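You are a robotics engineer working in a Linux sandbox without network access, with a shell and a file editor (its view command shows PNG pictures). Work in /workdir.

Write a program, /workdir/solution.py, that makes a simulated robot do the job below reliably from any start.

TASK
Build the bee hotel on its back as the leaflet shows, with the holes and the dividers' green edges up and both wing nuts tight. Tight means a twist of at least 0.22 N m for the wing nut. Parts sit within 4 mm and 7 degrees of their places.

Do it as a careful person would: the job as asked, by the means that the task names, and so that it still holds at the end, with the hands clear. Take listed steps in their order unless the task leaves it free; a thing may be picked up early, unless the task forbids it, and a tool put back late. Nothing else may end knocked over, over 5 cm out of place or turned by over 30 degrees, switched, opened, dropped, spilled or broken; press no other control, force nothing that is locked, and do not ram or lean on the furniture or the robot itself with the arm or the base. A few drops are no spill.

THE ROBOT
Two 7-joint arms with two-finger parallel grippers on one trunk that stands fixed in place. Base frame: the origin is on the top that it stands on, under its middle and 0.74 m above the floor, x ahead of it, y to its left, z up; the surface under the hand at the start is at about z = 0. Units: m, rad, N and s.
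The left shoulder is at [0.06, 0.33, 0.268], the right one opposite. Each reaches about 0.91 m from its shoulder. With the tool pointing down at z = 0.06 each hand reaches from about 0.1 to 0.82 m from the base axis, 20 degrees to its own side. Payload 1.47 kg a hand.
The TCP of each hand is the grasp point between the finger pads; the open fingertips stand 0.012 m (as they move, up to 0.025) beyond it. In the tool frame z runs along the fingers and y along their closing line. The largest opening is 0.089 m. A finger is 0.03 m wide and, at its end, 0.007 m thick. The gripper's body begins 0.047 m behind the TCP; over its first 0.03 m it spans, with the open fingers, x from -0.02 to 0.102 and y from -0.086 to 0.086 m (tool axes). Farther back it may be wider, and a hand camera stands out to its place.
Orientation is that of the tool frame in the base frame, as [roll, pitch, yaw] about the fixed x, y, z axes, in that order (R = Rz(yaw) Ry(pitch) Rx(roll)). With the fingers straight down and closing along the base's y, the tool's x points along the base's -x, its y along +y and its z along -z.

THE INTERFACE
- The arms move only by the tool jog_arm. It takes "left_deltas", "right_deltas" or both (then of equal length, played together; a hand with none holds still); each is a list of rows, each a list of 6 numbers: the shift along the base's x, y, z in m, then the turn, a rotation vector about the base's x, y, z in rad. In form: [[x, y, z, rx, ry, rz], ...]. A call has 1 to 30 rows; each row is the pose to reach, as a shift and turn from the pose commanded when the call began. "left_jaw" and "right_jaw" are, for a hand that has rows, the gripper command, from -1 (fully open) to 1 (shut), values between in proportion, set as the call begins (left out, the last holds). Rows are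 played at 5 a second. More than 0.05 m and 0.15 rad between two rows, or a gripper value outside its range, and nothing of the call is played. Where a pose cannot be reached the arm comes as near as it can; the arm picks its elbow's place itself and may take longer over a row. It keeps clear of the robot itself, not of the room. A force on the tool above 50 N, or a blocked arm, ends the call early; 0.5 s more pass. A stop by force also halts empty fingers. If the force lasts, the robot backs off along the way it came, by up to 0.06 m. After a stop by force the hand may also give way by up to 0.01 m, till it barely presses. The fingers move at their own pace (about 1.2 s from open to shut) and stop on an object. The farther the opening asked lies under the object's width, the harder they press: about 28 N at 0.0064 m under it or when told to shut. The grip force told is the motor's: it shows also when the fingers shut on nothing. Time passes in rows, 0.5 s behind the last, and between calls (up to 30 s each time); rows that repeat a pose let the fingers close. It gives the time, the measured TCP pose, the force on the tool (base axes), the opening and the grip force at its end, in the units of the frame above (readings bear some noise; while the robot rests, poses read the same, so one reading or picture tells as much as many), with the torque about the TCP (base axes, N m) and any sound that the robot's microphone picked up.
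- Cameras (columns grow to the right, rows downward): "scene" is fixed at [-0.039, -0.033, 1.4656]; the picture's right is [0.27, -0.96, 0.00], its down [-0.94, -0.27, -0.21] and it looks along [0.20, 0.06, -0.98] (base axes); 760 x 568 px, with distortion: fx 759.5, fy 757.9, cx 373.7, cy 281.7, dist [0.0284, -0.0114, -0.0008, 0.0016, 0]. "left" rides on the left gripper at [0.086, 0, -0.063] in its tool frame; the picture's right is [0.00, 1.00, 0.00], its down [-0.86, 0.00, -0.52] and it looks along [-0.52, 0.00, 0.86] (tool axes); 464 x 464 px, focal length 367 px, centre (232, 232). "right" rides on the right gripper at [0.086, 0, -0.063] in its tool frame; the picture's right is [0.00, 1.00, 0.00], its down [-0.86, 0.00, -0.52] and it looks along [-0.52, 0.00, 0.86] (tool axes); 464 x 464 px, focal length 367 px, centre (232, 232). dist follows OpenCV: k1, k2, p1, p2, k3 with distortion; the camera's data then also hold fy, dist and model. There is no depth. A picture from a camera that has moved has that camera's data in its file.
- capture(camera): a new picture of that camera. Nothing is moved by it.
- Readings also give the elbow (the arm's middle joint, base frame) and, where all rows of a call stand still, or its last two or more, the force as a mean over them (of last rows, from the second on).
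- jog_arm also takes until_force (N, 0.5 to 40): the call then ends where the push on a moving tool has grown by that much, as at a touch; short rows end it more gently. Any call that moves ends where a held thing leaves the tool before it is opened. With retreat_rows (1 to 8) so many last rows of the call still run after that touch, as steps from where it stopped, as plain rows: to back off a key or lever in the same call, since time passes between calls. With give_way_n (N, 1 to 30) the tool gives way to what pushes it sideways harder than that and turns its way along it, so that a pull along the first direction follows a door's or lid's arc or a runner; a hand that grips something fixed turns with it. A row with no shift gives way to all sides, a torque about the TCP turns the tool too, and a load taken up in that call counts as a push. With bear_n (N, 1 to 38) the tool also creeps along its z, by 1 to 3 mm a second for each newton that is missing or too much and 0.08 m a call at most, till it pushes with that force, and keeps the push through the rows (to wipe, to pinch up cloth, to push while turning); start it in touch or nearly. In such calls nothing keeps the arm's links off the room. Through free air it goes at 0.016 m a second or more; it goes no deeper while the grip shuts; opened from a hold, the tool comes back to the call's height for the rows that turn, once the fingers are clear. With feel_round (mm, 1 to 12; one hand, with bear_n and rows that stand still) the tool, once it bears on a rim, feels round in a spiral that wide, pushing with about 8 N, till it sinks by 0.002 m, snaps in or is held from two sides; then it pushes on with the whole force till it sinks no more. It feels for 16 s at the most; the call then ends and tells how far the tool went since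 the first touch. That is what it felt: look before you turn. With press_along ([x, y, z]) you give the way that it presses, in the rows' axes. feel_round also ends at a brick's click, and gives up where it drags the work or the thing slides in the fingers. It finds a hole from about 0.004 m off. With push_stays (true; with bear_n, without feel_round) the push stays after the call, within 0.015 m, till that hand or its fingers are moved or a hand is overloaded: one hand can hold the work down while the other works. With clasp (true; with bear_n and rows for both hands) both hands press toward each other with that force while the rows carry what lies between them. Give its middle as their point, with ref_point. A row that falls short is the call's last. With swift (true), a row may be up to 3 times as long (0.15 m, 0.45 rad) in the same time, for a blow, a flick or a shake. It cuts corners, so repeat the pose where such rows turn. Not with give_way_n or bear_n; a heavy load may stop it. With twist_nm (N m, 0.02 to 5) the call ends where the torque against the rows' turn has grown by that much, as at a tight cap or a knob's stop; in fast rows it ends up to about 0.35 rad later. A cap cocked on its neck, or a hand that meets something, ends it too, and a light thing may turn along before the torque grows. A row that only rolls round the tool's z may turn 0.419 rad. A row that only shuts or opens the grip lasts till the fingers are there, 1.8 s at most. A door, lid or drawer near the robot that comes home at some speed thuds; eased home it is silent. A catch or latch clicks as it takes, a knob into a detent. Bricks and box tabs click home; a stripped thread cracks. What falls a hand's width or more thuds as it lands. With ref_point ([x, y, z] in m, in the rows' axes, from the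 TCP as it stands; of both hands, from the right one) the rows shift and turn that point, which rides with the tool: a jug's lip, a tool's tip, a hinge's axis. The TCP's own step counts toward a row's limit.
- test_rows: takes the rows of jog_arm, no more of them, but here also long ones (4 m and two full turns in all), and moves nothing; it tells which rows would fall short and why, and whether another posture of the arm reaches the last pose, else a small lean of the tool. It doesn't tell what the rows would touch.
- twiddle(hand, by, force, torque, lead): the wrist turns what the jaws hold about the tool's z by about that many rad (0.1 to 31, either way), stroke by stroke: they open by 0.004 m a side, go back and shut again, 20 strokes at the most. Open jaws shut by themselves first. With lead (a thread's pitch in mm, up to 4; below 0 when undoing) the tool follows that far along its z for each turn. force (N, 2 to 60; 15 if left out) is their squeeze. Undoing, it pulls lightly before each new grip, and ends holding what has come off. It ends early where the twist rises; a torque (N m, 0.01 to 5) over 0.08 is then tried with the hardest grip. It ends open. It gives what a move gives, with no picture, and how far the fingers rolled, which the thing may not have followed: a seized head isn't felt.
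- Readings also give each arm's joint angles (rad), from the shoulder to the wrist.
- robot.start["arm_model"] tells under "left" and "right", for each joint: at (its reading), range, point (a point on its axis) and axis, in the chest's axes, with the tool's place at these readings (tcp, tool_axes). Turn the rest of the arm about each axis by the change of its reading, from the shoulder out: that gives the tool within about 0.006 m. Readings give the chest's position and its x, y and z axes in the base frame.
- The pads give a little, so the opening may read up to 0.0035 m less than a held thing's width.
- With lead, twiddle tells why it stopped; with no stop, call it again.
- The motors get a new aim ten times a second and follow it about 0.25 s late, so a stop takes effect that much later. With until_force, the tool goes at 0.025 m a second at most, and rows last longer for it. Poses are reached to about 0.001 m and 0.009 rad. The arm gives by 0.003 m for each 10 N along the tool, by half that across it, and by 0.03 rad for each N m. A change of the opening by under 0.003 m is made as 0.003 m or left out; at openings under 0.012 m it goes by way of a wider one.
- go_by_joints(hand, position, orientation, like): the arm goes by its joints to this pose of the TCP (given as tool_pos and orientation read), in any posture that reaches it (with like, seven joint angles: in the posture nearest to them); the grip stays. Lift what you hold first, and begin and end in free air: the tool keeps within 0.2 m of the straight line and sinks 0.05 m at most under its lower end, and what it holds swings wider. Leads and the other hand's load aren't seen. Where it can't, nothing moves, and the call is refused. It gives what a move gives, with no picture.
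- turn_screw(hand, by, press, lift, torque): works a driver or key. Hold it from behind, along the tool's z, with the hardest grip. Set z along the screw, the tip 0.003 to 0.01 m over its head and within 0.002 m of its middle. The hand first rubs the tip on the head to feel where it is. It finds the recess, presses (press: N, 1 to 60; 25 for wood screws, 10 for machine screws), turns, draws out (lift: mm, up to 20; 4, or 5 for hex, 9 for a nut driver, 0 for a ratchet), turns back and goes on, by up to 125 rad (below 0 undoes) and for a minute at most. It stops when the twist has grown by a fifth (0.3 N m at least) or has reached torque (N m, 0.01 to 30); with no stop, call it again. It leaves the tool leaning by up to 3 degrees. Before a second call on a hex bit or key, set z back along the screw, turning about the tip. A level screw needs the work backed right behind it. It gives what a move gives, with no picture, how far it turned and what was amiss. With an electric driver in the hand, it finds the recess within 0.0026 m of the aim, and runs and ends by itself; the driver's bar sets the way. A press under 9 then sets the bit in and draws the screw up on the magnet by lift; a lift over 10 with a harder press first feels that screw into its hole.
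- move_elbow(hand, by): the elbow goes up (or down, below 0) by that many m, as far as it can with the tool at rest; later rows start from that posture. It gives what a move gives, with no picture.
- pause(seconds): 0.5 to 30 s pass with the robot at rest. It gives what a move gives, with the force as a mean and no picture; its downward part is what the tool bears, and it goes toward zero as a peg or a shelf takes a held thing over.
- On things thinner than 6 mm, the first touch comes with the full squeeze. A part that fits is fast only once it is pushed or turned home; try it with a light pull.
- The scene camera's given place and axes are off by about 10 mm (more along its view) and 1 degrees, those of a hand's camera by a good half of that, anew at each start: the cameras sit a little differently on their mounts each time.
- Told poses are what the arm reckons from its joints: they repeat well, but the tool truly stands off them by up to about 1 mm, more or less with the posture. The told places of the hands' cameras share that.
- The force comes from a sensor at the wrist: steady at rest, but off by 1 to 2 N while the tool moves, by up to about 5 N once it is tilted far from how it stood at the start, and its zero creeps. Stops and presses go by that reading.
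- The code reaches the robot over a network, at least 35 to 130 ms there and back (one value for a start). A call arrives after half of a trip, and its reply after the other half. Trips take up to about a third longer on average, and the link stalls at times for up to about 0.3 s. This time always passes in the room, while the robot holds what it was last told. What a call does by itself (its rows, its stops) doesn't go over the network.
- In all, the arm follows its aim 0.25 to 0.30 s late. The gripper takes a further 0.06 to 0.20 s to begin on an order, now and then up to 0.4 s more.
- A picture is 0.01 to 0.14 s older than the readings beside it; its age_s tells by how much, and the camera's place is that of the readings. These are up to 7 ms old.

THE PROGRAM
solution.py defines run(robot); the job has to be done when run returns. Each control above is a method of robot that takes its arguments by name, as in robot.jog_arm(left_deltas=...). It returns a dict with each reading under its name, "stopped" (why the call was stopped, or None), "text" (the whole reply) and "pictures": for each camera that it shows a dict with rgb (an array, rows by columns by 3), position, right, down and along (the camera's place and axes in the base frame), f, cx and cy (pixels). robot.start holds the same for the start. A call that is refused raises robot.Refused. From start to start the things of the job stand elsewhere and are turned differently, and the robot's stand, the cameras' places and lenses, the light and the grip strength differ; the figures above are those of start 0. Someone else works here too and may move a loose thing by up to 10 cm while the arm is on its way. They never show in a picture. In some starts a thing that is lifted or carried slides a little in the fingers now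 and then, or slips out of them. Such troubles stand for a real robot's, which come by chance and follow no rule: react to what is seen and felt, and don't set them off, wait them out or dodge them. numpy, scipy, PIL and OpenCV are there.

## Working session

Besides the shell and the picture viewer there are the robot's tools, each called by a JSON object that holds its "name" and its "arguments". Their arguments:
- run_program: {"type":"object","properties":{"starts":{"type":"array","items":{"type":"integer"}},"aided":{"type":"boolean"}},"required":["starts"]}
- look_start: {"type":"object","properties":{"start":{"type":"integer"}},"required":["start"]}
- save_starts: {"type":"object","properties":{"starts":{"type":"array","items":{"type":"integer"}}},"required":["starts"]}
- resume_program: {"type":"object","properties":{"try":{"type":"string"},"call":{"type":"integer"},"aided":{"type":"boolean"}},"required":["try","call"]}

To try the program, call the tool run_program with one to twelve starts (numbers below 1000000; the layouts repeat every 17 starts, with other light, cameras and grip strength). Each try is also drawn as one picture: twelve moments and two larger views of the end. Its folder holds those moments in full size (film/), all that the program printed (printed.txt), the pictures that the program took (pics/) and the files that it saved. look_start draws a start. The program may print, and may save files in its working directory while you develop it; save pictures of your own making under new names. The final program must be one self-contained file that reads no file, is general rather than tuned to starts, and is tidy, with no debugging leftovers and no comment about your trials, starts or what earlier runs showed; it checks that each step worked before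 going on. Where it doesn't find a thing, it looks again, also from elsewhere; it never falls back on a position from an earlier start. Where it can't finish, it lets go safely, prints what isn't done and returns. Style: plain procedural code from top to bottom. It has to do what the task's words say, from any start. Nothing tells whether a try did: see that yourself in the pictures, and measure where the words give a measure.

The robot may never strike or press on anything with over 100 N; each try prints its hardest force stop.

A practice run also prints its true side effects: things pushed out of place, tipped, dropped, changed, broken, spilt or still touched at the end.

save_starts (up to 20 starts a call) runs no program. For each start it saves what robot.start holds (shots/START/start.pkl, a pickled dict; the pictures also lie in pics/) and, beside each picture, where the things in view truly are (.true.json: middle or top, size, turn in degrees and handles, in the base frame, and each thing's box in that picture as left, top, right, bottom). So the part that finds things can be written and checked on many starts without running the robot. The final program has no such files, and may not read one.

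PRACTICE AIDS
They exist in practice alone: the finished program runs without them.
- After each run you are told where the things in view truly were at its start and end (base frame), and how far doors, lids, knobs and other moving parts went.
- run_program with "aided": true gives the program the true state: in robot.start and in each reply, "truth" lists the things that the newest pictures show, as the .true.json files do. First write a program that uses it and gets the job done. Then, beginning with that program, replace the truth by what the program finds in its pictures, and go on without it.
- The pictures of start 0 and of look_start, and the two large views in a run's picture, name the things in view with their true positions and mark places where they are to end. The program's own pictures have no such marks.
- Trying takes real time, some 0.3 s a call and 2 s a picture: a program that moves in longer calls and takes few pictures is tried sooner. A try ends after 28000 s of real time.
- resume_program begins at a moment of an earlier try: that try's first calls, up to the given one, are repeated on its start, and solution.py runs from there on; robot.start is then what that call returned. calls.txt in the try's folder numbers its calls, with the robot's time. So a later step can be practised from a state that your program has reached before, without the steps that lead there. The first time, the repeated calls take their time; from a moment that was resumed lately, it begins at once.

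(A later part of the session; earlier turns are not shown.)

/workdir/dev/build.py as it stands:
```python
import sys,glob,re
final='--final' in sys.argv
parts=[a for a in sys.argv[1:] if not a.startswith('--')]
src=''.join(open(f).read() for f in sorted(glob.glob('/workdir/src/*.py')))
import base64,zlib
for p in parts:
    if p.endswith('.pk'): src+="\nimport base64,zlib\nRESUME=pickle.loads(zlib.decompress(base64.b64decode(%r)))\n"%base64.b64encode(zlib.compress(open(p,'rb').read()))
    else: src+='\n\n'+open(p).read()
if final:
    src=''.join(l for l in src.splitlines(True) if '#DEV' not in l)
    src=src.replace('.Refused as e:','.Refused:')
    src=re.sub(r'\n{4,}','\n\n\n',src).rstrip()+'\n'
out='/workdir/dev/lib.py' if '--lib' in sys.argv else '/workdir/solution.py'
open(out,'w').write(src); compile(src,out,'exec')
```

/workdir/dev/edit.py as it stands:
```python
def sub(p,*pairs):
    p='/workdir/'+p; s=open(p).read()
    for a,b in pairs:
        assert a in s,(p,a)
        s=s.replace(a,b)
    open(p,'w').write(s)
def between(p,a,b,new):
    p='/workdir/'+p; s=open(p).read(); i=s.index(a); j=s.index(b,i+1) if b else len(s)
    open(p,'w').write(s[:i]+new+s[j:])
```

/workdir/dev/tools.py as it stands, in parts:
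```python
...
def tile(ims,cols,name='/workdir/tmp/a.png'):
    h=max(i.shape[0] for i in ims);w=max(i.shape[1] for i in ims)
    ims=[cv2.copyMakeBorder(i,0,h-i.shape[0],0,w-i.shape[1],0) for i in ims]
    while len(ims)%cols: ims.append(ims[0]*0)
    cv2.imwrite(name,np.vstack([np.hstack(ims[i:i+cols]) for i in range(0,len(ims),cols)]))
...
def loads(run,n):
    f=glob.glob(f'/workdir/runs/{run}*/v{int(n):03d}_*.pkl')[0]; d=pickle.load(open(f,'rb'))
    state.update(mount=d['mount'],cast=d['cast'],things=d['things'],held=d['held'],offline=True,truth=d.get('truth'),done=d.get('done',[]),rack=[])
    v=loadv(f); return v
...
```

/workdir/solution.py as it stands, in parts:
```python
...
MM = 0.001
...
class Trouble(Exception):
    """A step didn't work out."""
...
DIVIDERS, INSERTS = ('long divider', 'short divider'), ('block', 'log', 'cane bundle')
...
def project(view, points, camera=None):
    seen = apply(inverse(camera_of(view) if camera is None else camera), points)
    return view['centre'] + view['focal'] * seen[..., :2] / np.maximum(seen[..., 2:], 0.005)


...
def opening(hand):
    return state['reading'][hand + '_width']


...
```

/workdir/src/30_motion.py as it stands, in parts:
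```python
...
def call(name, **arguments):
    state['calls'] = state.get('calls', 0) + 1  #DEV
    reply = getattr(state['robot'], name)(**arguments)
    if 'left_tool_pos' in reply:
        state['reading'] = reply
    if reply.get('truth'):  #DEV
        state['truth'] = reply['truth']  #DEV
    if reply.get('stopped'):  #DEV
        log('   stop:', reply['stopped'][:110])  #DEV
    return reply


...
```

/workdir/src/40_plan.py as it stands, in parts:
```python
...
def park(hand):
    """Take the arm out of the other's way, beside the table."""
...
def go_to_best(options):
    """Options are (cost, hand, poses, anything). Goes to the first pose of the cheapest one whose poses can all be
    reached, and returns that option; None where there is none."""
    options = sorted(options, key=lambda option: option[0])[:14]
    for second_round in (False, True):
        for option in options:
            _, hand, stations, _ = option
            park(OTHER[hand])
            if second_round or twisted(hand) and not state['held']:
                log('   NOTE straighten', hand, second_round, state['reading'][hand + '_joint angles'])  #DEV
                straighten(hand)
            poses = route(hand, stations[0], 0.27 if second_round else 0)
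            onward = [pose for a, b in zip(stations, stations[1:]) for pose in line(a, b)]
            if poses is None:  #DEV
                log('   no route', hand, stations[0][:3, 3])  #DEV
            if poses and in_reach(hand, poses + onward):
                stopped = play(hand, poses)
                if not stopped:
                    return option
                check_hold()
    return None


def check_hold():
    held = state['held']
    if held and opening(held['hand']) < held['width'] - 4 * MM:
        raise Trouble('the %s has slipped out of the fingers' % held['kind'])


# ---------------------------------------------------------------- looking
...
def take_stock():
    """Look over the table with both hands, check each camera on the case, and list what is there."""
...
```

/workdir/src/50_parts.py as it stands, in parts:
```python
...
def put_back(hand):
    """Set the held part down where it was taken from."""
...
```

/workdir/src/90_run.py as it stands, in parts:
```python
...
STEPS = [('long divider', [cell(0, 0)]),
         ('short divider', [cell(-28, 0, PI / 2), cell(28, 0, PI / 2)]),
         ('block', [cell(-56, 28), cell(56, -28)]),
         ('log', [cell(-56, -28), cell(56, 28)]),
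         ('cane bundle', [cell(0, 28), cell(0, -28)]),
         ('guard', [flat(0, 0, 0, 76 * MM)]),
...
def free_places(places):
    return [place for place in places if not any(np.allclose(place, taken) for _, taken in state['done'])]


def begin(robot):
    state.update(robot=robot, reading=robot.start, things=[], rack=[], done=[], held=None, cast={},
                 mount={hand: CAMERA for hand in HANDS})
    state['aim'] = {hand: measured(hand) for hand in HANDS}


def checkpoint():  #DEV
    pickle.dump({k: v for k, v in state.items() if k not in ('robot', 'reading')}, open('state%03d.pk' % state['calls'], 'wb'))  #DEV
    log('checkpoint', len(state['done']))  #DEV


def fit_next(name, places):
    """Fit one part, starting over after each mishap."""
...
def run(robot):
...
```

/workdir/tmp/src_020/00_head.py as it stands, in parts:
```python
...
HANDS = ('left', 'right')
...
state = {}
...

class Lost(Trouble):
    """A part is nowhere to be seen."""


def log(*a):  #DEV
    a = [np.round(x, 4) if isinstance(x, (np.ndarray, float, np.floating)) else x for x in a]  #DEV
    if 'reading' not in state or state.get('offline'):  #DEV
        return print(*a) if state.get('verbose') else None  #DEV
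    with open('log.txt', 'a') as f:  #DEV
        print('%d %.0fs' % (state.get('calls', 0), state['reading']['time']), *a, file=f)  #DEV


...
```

```bash
cd /workdir/dev && cat edit.py && cat tools.py && cat sum.py && cat drop.py && ls /workdir/runs | tail -30
```

```text
def sub(p,*pairs):
    p='/workdir/'+p; s=open(p).read()
    for a,b in pairs:
        assert a in s,(p,a)
        s=s.replace(a,b)
    open(p,'w').write(s)
def between(p,a,b,new):
    p='/workdir/'+p; s=open(p).read(); i=s.index(a); j=s.index(b,i+1) if b else len(s)
    open(p,'w').write(s[:i]+new+s[j:])
# parametrised shapes for fitting the dimensions
from lib import *
import glob,pickle
def loadv(f):
    d=pickle.load(open(f,'rb')); v=make_view(d['P'],d['hand'],d['tool'],d['width']); v['truth']=d.get('truth'); v['file']=f; v['rgb']=d['P']['rgb']; return v
def truth(views,name):
    out=[]
    for v in views:
        for t in v['truth'] or []:
            if t['name']==name and not any(norm(np.subtract(k['centre'],t['centre']))<0.02 for k in out): out.append(t)
    return out
def case_truth(views):
    t=truth(views,'hotel case')[0]
    return flat(*t['centre'][:2],np.radians(t['yaw']))@rigid((0,-0.031,0))
def fixed_shape(fn,d,d0,spacing=3.0):
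    solids,lines=fn(d); l0=np.array(fn(d0)[1],float); P=[];T=[]
    for (a,b),(a0,b0) in zip(np.array(lines,float),l0):
        n=max(1,int(norm(b0-a0)/spacing)); P.append(a+np.outer((np.arange(n)+.5)/n,b-a)); T.append(np.tile((b-a)/norm(b-a),(n,1)))
    return dict(solids=solids,points=np.vstack(P)*MM,tangents=np.vstack(T))
def draw(view,items,sc=2,blockers=()):
    im=cv2.resize(np.ascontiguousarray(view['rgb'][:,:,::-1]),None,fx=sc,fy=sc,interpolation=cv2.INTER_CUBIC)
    for shape,pose in items:
        pts=apply(pose,shape['points']); k=in_sight(view,pts,placed(shape['solids'],pose)+list(blockers))
        for u in project(view,pts[k]): cv2.circle(im,tuple(np.round(((u+.5)*sc-.5)*16).astype(int)),14,(255,0,255),-1,cv2.LINE_AA,4)
    return im

import os
def runviews(r,pat='*'): return [loadv(f) for f in sorted(glob.glob(r+f'/v*_{pat}.pkl'))]
RUNS=sorted(glob.glob('/workdir/runs/00[67]_*'))
def setup(r):
    f=r+'/mount.pk'
    state['mount']={h:CAMERA for h in HANDS}
    if not os.path.exists(f):
        cs={}
        for h in HANDS:
            vs=runviews(r,h+'_calib'); cs[h]=calibrate_camera(vs,case_truth(vs))
        pickle.dump((state['mount'],cs),open(f,'wb'))
    state['mount'],cs=pickle.load(open(f,'rb')); return cs
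def ortho(v,pose,ur,vr,s=6,grid=10,gamma=1):
    u=np.arange(ur[0]*s,ur[1]*s)/s; w=np.arange(vr[1]*s,vr[0]*s,-1)/s
    X=np.stack(np.broadcast_arrays(u[None,:],w[:,None],0.),-1)*MM
    uv=project(v,apply(pose,X)).astype(np.float32)
    im=cv2.remap(np.ascontiguousarray(v['rgb'][:,:,::-1]),uv[...,0],uv[...,1],cv2.INTER_CUBIC)
    ov=im.copy()
    for g in range(int(np.ceil(ur[0]/grid))*grid,ur[1],grid):
        x=int((g-ur[0])*s); cv2.line(ov,(x,0),(x,im.shape[0]),(255,0,255),1)
        for i in (im,ov): cv2.putText(i,str(g),(x+1,12),0,0.4,(0,255,255),1)
    for g in range(int(np.ceil(vr[0]/grid))*grid,vr[1],grid):
        y=int((vr[1]-g)*s); cv2.line(ov,(0,y),(im.shape[1],y),(255,0,255),1)
        for i in (im,ov): cv2.putText(i,str(g),(1,y-1),0,0.4,(0,255,255),1)
    return cv2.addWeighted(im,0.65,ov,0.35,0)
def tile(ims,cols,name='/workdir/tmp/a.png'):
    h=max(i.shape[0] for i in ims);w=max(i.shape[1] for i in ims)
    ims=[cv2.copyMakeBorder(i,0,h-i.shape[0],0,w-i.shape[1],0) for i in ims]
    while len(ims)%cols: ims.append(ims[0]*0)
    cv2.imwrite(name,np.vstack([np.hstack(ims[i:i+cols]) for i in range(0,len(ims),cols)]))
def tpose(t,z=0): return flat(*t['centre'][:2],np.radians(t['yaw']),z)
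def central(v,name):
    ts=truth([v],name); return min(ts,key=lambda t:norm(project(v,np.array(t['centre']))-232))
state['mount']={h:CAMERA for h in HANDS}
def loads(run,n):
    f=glob.glob(f'/workdir/runs/{run}*/v{int(n):03d}_*.pkl')[0]; d=pickle.load(open(f,'rb'))
    state.update(mount=d['mount'],cast=d['cast'],things=d['things'],held=d['held'],offline=True,truth=d.get('truth'),done=d.get('done',[]),rack=[])
    v=loadv(f); return v
def show(run,ns,cols=3,sc=1.1,name='/workdir/tmp/a.png'):
    ims=[]
    for n in ns:
        v=loads(run,n); items=[(KINDS[t['kind']]['shape'],t['pose']) for t in state['things'] if KINDS[t['kind']]['shape']]
        if state['held']: items.append((KINDS[state['held']['kind']]['shape'],v['tool']@state['held']['grip']))
        im=np.ascontiguousarray(draw(v,items,sc)[::-1,::-1]); cv2.putText(im,str(n),(5,20),0,0.6,(0,255,255),2); ims.append(im)
    tile(ims,cols,name)
if __name__=='__main__':
    import sys
    show(sys.argv[1],sys.argv[4:],int(sys.argv[2]),float(sys.argv[3]))
import sys,re,glob
import numpy as np
for r in sorted(sum([glob.glob(f'/workdir/runs/{a}*') for a in sys.argv[1:]],[])):
    print('==',r.split('/')[-1]); last=''; tests=0
    try: L=open(r+'/log.txt').read().splitlines()
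    except: continue
    for l in L:
        w=l.split()
        if len(w)<3: continue
        if w[2]=='pick': last=' '.join(w[3:6])
        show=False
        if 'test:' in l: tests+=1
        m=re.search(r'in hand (\S+) \[(.*?)\] \[(.*?)\]',l)
        if m:
            s=float(m[1]); d=np.array(m[2].split(),float); a=np.array(m[3].split(),float)
            show= s<0.58 or abs(d).max()>1.6 or abs(a).max()>2.5
        m=re.search(r'near \S+ (\S+) \[(.*?)\]',l)
        if m: show= float(m[1])<0.5 or abs(np.array(m[2].split(),float)).max()>2
        m=re.search(r'   case (\S+) \[(.*?)\]',l)
        if m: show= float(m[1])<0.55 or abs(np.array(m[2].split(),float)).max()>3
        m=re.search(r'sits \D+ (\S+) \[(.*?)\]',l)
        if m: show= float(m[1])<0.65 or abs(np.array(m[2].split(),float)).max()>2.5
        m=re.search(r'short by (\S+) force',l)
        if m: show= float(m[1])>1.5
        m=re.search(r'TRUE \[(.*?)\]',l)
        if m and 'stroke' not in l and 'sits' not in l and abs(np.array(m[1].split(),float)).max()>2.2: show=True
        if re.search('TROUBLE|trouble|fell short|no route|refused|NOTE',l): show=True
        if 'stop:' in l and 'as was asked' not in l and 'torque grew' not in l: show=True
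        if show: print('  ',last[:12],'|',re.sub(r'\s+',' ',l)[:170])
    print('   failed tests',tests,'; last:',L[-1][:80])
def run(robot):
    begin(robot); take_stock(); rng=np.random.default_rng(int(robot.start['left_tool_pos'][0]*1e4))
    state.update({'tried': [], 'misses': 0, 'last seen': None})
    names=[DIVIDERS[rng.integers(2)],'short divider','block','log','cane bundle','guard']
    for name in names:
        try:
            places=dict(STEPS)[name]
            hand=pick_up(nearest([name],places[0]),places[0])
            opt=sorted(place_options(hand,places,0.066 if name!='guard' else 0.023),key=lambda o:o[0])[0]
            way=route(hand,opt[2][0]); k=int(rng.integers(1,9))
            play(hand,way[:k])
            at=(measured(hand)@state['held']['grip'])[:3,3]
            play(hand,way[k:k+2] or [state['aim'][hand]],width=FULL_OPENING); state['held']=None
            rise(hand); spot=(at[0],at[1],0.04); T=None
            for view in views_from(hand,[facing(spot,0.38,azimuth(hand,spot)+turn,tilt) for turn,tilt in ((0,0.4),(1.5,0.2),(-1.5,0.2))]):
                ts=[t for t in state['truth'] if name in t['name']]
                if ts: T=min(ts,key=lambda t:norm((t['centre']-at)[:2]))
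            print(name,'from',at.round(2),'->',T and (np.round((T['centre']-at)[:2],2),T['centre'][2],T['tilt']))
            log('dropped',name,at)
            checkpoint()
        except Exception as e:
            print(name,repr(e)[:80]); free_hands()
019_start5
019_start6
019_start7
019_start8
020_start1
020_start6
020_start7
020_start8
021_start1
022_start1
023_start1
024_start10
024_start11
024_start12
024_start13
024_start14
024_start15
024_start16
024_start9
025_start9
026_start16
026_start4
026_start8
026_start9
027_start0
027_start12
027_start14
027_start2
027_start5
027_start7
```

```bash
cd /workdir/dev && cat > e.py <<'EOF'
from edit import *
sub('src/00_head.py',('''class Lost(Trouble):
    """A part is nowhere to be seen."""
''','''class Refusal(Trouble):
    """The robot didn't take a call."""


class Lost(Trouble):
    """There is no use in trying again."""
'''))
sub('src/30_motion.py',('''    reply = getattr(state['robot'], name)(**arguments)
''','''    try:
        reply = getattr(state['robot'], name)(**arguments)
    except state['robot'].Refused as refusal:
        log('   refused', name, str(refusal)[:150])  #DEV
        raise Refusal(str(refusal))
'''))
sub('src/40_plan.py',) 
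import re
for f in ('30_motion','40_plan'):
    s=open(f'/workdir/src/{f}.py').read()
    s=re.sub(r"except state\['robot'\].Refused as e:\n.*#DEV\n","except Refusal:\n",s)
    open(f'/workdir/src/{f}.py','w').write(s)
between('src/90_run.py','def run(robot)',None,'''def run(robot):
    begin(robot)
    try:
        if 'RESUME' in globals(): state.update(RESUME); globals().update(take_stock=lambda: None)  #DEV
        take_stock()
        checkpoint()  #DEV
        for name, places in STEPS:
            while free_places(places):
                fit_next(name, free_places(places))
                checkpoint()  #DEV
    except Trouble as trouble:
        missing = [name.replace('standing', 'wing') for name, places in STEPS for _ in free_places(places)]
        print('Not finished: %s. Still to be fitted: %s.' % (trouble, ', '.join(missing)))
        return  #DEV
    except Exception:  #DEV
        print(traceback.format_exc())  #DEV
    for hand in HANDS:
        try:
            park(hand)
        except Trouble as trouble:
            print('Not parked: %s.' % trouble)
''')
EOF
python3 e.py && grep -n "Refus" ../src/*.py && cd .. && python3 dev/build.py --final && python3 dev/build.py --lib && wc -l solution.py; for r in runs/027*; do echo $r; cat $r/printed.txt | head -8; grep dropped $r/log.txt | cut -c1-60; ls $r/v*pkl | wc -l; done
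```

```text
../src/00_head.py:27:class Refusal(Trouble):
../src/30_motion.py:7:    except state['robot'].Refused as refusal:
../src/30_motion.py:9:        raise Refusal(str(refusal))
../src/30_motion.py:136:    except Refusal:
../src/30_motion.py:150:    except Refusal:
runs/027_start0
short divider from [0.27 0.19 0.18] -> (array([ 0.  , -0.03]), 0.003, 90)
short divider from [0.28 0.26 0.18] -> (array([-0.01, -0.1 ]), 0.003, 90)
block from [0.33 0.01 0.13] -> (array([ 0.05, -0.  ]), 0.032, 90)
log from [ 0.36 -0.21  0.2 ] -> (array([0.04, 0.  ]), 0.024, 90)
cane bundle from [ 0.34 -0.08  0.2 ] -> (array([-0., -0.]), 0.233, 0)
guard from [0.45 0.43 0.17] -> (array([ 0., -0.]), 0.01, 0)
84 139s dropped short divider [0.2676 0.1923 0.177 ]
104 162s dropped short divider [0.2803 0.262  0.1796]
127 192s dropped block [0.3287 0.0118 0.1288]
149 221s dropped log [ 0.3636 -0.2078  0.1996]
171 253s dropped cane bundle [ 0.3383 -0.0839  0.2001]
196 287s dropped guard [0.45   0.4326 0.1672]
52
runs/027_start12
short divider from [0.24 0.3  0.11] -> (array([0.04, 0.05]), 0.039, 0)
short divider from [0.28 0.3  0.11] -> (array([ 0.01, -0.04]), 0.038, 27)
block from [ 0.29 -0.18  0.13] -> (array([-0.01, -0.05]), 0.033, 0)
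log from [0.28 0.06 0.13] -> (array([-0.14,  0.03]), 0.033, 180)
cane bundle from [ 0.49 -0.27  0.16] -> (array([ 0.08, -0.05]), 0.024, 90)
guard from [0.42 0.41 0.17] -> (array([-0.  , -0.01]), 0.01, 0)
82 142s dropped short divider [0.2411 0.3029 0.1116]
100 161s dropped short divider [0.2794 0.3033 0.1118]
123 191s dropped block [ 0.2857 -0.1823  0.1289]
146 224s dropped log [0.2784 0.0571 0.129 ]
168 254s dropped cane bundle [ 0.4891 -0.2713  0.16  ]
193 288s dropped guard [0.4165 0.4091 0.1681]
50
runs/027_start14
long divider from [0.32 0.15 0.12] -> (array([ 0.03, -0.05]), 0.007, 87)
short divider from [0.26 0.07 0.18] -> (array([0.02, 0.13]), 0.039, 0)
block from [ 0.33 -0.29  0.13] -> (array([-0.01, -0.03]), 0.033, 0)
log from [ 0.48 -0.34  0.2 ] -> (array([ 0.02, -0.04]), 0.024, 90)
cane bundle from [ 0.51 -0.48  0.13] -> (array([-0., -0.]), 0.033, 0)
guard from [0.43 0.18 0.17] -> (array([ 0.02, -0.01]), 0.01, 0)
85 139s dropped long divider [0.3176 0.1491 0.1197]
107 169s dropped short divider [0.2645 0.066  0.1767]
130 200s dropped block [ 0.3268 -0.2908  0.1295]
152 229s dropped log [ 0.4839 -0.3413  0.199 ]
175 261s dropped cane bundle [ 0.5144 -0.4752  0.1291]
201 298s dropped guard [0.4305 0.1833 0.167 ]
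54
runs/027_start2
short divider from [0.24 0.1  0.11] -> (array([0.04, 0.05]), 0.039, 0)
short divider from [0.28 0.08 0.15] -> (array([-0.04, -0.11]), 0.033, 0)
block from [ 0.38 -0.5   0.13] -> (array([-0.04, -0.1 ]), 0.033, 180)
log from [ 0.28 -0.03  0.13] -> (array([ 0.05, -0.09]), 0.032, 90)
cane bundle from [ 0.36 -0.2   0.13] -> (array([-0.02,  0.12]), 0.031, 90)
guard from [0.39 0.13 0.17] -> (array([ 0.02, -0.01]), 0.049, 23)
84 138s dropped short divider [0.2415 0.1026 0.1119]
106 165s dropped short divider [0.2799 0.0823 0.1457]
129 195s dropped block [ 0.384  -0.4955  0.1294]
152 229s dropped log [ 0.2754 -0.0287  0.1298]
175 260s dropped cane bundle [ 0.3577 -0.2014  0.1297]
201 297s dropped guard [0.3923 0.1262 0.1675]
54
runs/027_start5
short divider from [0.24 0.3  0.12] -> (array([-0.  ,  0.02]), 0.039, 180)
short divider from [0.25 0.18 0.12] -> (array([-0.01, -0.03]), 0.033, 90)
block from [ 0.13 -0.08  0.11] -> (array([-0.02, -0.03]), 0.024, 90)
log from [ 0.32 -0.11  0.13] -> (array([ 0.09, -0.04]), 0.033, 180)
cane bundle Trouble('the fingers met something on their way to the cane bundle')
guard from [0.4  0.3  0.17] -> (array([0.16, 0.17]), 0.01, 0)
79 128s dropped short divider [0.2435 0.2959 0.1186]
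100 153s dropped short divider [0.2542 0.1837 0.1235]
124 185s dropped block [ 0.1272 -0.0845  0.1051]
147 216s dropped log [ 0.3224 -0.1108  0.1297]
182 266s dropped guard [0.4033 0.2963 0.1674]
46
runs/027_start7
long divider from [0.27 0.06 0.11] -> (array([-0.,  0.]), 0.041, 0)
short divider from [0.25 0.18 0.12] -> (array([0.02, 0.12]), 0.038, 16)
block from [ 0.3  -0.14  0.13] -> (array([ 0.07, -0.04]), 0.024, 90)
log from [ 0.45 -0.17  0.2 ] -> (array([ 0.03, -0.05]), 0.033, 180)
cane bundle from [0.36 0.07 0.13] -> (array([0.04, 0.03]), 0.024, 90)
guard from [0.4  0.29 0.17] -> (array([-0.01, -0.02]), 0.029, 11)
85 150s dropped long divider [0.2688 0.0564 0.1138]
107 179s dropped short divider [0.251  0.1824 0.119 ]
130 214s dropped block [ 0.3012 -0.1439  0.1296]
152 247s dropped log [ 0.4541 -0.1656  0.2002]
175 282s dropped cane bundle [0.3618 0.0733 0.1297]
200 318s dropped guard [0.4    0.2947 0.1669]
53Traceback (most recent call last):
  File "/workdir/dev/build.py", line 14, in <module>
    open(out,'w').write(src); compile(src,out,'exec')
                              ~~~~~~~^^^^^^^^^^^^^^^^
  File "/workdir/solution.py", line 1368
    state['held'] = None
    ^^^^^
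IndentationError: expected an indented block after 'except' statement on line 1367
```

```bash
cd /workdir/dev && cat > e.py <<'EOF'
from edit import *
sub('src/40_plan.py',('''def check_hold():
    held = state['held']
    if held and opening(held['hand']) < held['width'] - 4 * MM:
        raise Trouble('the %s has slipped out of the fingers' % held['kind'])
''','''def check_hold():
    held = state['held']
    if held and opening(held['hand']) < held['width'] - 4 * MM:
        state['held'] = None
        raise Trouble('the %s has slipped out of the fingers' % held['kind'])
'''))
sub('src/50_parts.py',('''    try:
        if state['held']:
            check_hold()
            put_back(state['held']['hand'])
    except Trouble as trouble:
        log('TROUBLE', trouble)  #DEV
    state['held'] = None
''','''    try:
        check_hold()
        if state['held']:
            put_back(state['held']['hand'])
    except Trouble as trouble:
        print('Mishap:', trouble)
    state['held'] = None
'''))
EOF
python3 e.py && cd .. && python3 dev/build.py --final && python3 dev/build.py --lib && wc -l solution.py; cd dev; cat > v.py <<'EOF'
from tools import *
import glob,re
ims=[]
for r in sorted(glob.glob('/workdir/runs/027*')):
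    L=[l for l in open(r+'/log.txt') if 'dropped' in l]
    ns=sorted(int(re.search(r'v(\d+)_',f)[1]) for f in glob.glob(r+'/v*pkl'))
    for l in L:
        name=' '.join(l.split('[')[0].split()[3:]); n=int(l.split()[0])
        if name not in INSERTS: continue
        cand=[k for k in ns if k<=n][-3:]
        for k in cand[:1]:
            v=loads(r.split('/')[-1]+'/../'+r.split('/')[-1],k)
            ts=[t for t in v['truth'] if name in t['name'] and t['tilt']>20]
            if not ts: continue
            t=ts[0]; u=project(v,np.array(t['centre']))
            crop=cv2.getRectSubPix(np.ascontiguousarray(v['rgb'][:,:,::-1]),(130,130),tuple(map(float,u)))
            crop=np.ascontiguousarray(cv2.resize(crop,None,fx=2.2,fy=2.2,interpolation=cv2.INTER_CUBIC)[::-1,::-1])
            cv2.putText(crop,f"{r[-7:]} {k} {name[:5]} {t['tilt']}",(3,14),0,0.45,(0,255,255),1); ims.append(crop)
            print(r[-8:],cand,t)
tile(ims,5)
EOF
python3 v.py
```

```text
1641 solution.py
7_start0 [121, 124, 127] {'name': 'drilled block', 'centre': [0.378, 0.009, 0.032], 'size': [0.047, 0.047, 0.065], 'yaw': 28.0, 'tilt': 90, 'foot_top_z': [0.008, 0.055]}
7_start0 [143, 146, 149] {'name': 'drilled log', 'centre': [0.406, -0.206, 0.024], 'size': [0.047, 0.047, 0.065], 'yaw': -150.0, 'tilt': 90, 'foot_top_z': [-0.009, 0.057]}
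_start12 [140, 143, 146] {'name': 'drilled log', 'centre': [0.143, 0.092, 0.033], 'size': [0.047, 0.047, 0.065], 'yaw': -106.0, 'tilt': 180, 'foot_top_z': [0.0, 0.065]}
_start12 [162, 165, 168] {'name': 'cane bundle', 'centre': [0.572, -0.324, 0.024], 'size': [0.047, 0.047, 0.065], 'yaw': 59.0, 'tilt': 90, 'foot_top_z': [-0.002, 0.05]}
_start14 [146, 149, 152] {'name': 'drilled log', 'centre': [0.508, -0.383, 0.024], 'size': [0.047, 0.047, 0.065], 'yaw': 14.0, 'tilt': 90, 'foot_top_z': [0.0, 0.048]}
7_start2 [123, 126, 129] {'name': 'drilled block', 'centre': [0.348, -0.597, 0.033], 'size': [0.047, 0.047, 0.065], 'yaw': 72.0, 'tilt': 180, 'foot_top_z': [0.0, 0.065]}
7_start2 [146, 149, 152] {'name': 'drilled log', 'centre': [0.323, -0.122, 0.032], 'size': [0.047, 0.047, 0.065], 'yaw': -108.0, 'tilt': 90, 'foot_top_z': [-0.001, 0.065]}
7_start2 [169, 172, 175] {'name': 'cane bundle', 'centre': [0.334, -0.082, 0.031], 'size': [0.047, 0.047, 0.065], 'yaw': -105.0, 'tilt': 90, 'foot_top_z': [0.003, 0.059]}
7_start5 [118, 121, 124] {'name': 'drilled block', 'centre': [0.105, -0.113, 0.024], 'size': [0.047, 0.047, 0.065], 'yaw': 147.0, 'tilt': 90, 'foot_top_z': [0.0, 0.047]}
7_start5 [141, 144, 147] {'name': 'drilled log', 'centre': [0.411, -0.15, 0.033], 'size': [0.047, 0.047, 0.065], 'yaw': -72.0, 'tilt': 180, 'foot_top_z': [0.0, 0.065]}
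7_start7 [124, 127, 130] {'name': 'drilled block', 'centre': [0.373, -0.179, 0.024], 'size': [0.047, 0.047, 0.065], 'yaw': -139.0, 'tilt': 90, 'foot_top_z': [0.0, 0.047]}
7_start7 [146, 149, 152] {'name': 'drilled log', 'centre': [0.483, -0.217, 0.033], 'size': [0.047, 0.047, 0.065], 'yaw': -41.0, 'tilt': 180, 'foot_top_z': [0.0, 0.065]}
7_start7 [169, 172, 175] {'name': 'cane bundle', 'centre': [0.399, 0.1, 0.024], 'size': [0.047, 0.047, 0.065], 'yaw': 116.0, 'tilt': 90, 'foot_top_z': [-0.002, 0.05]}
```

View /workdir/tmp/a.png

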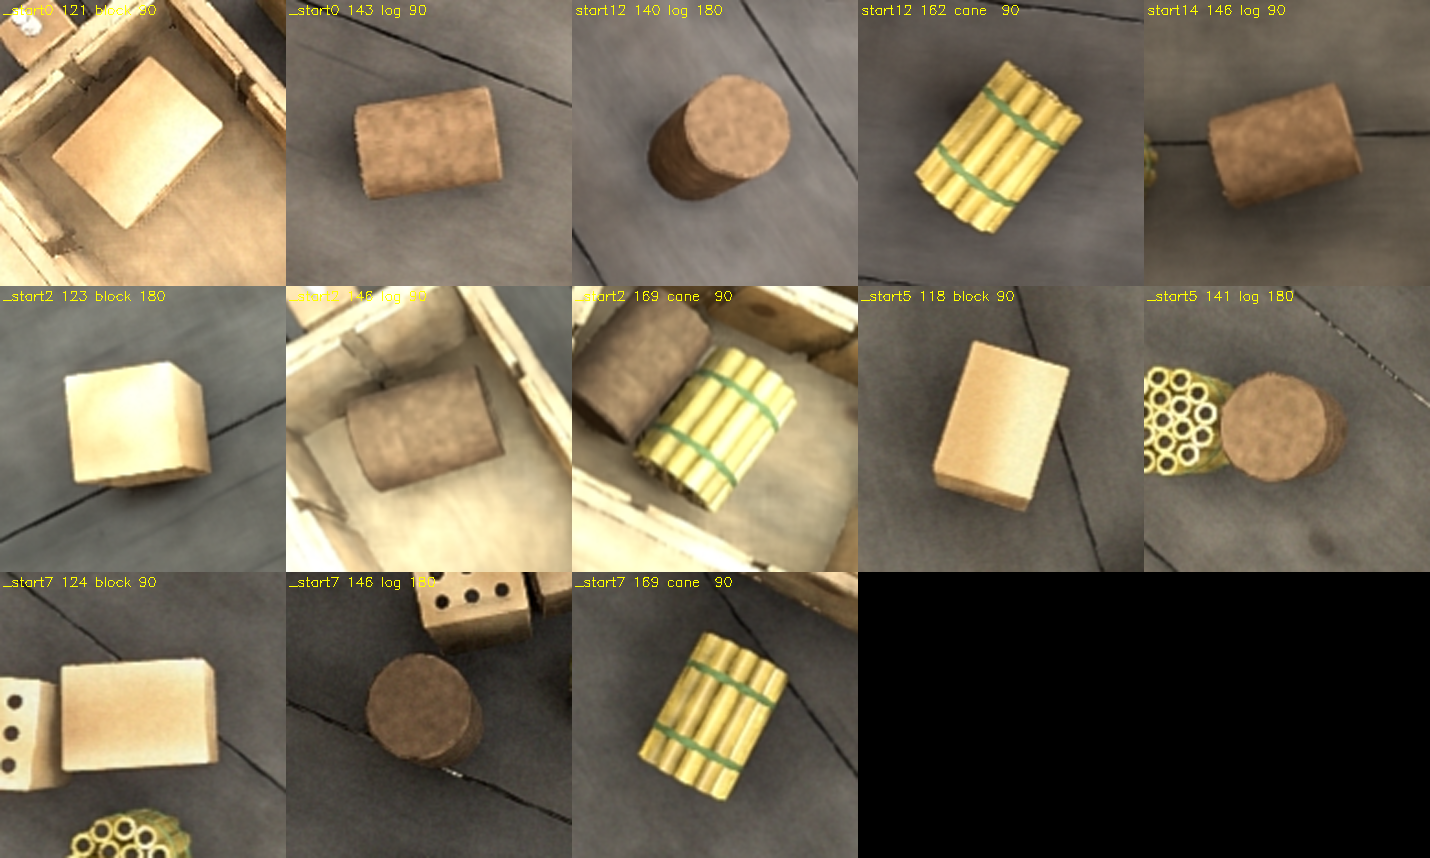

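```bash
cd /workdir && python3 dev/build.py
```

```text
(no output)
```

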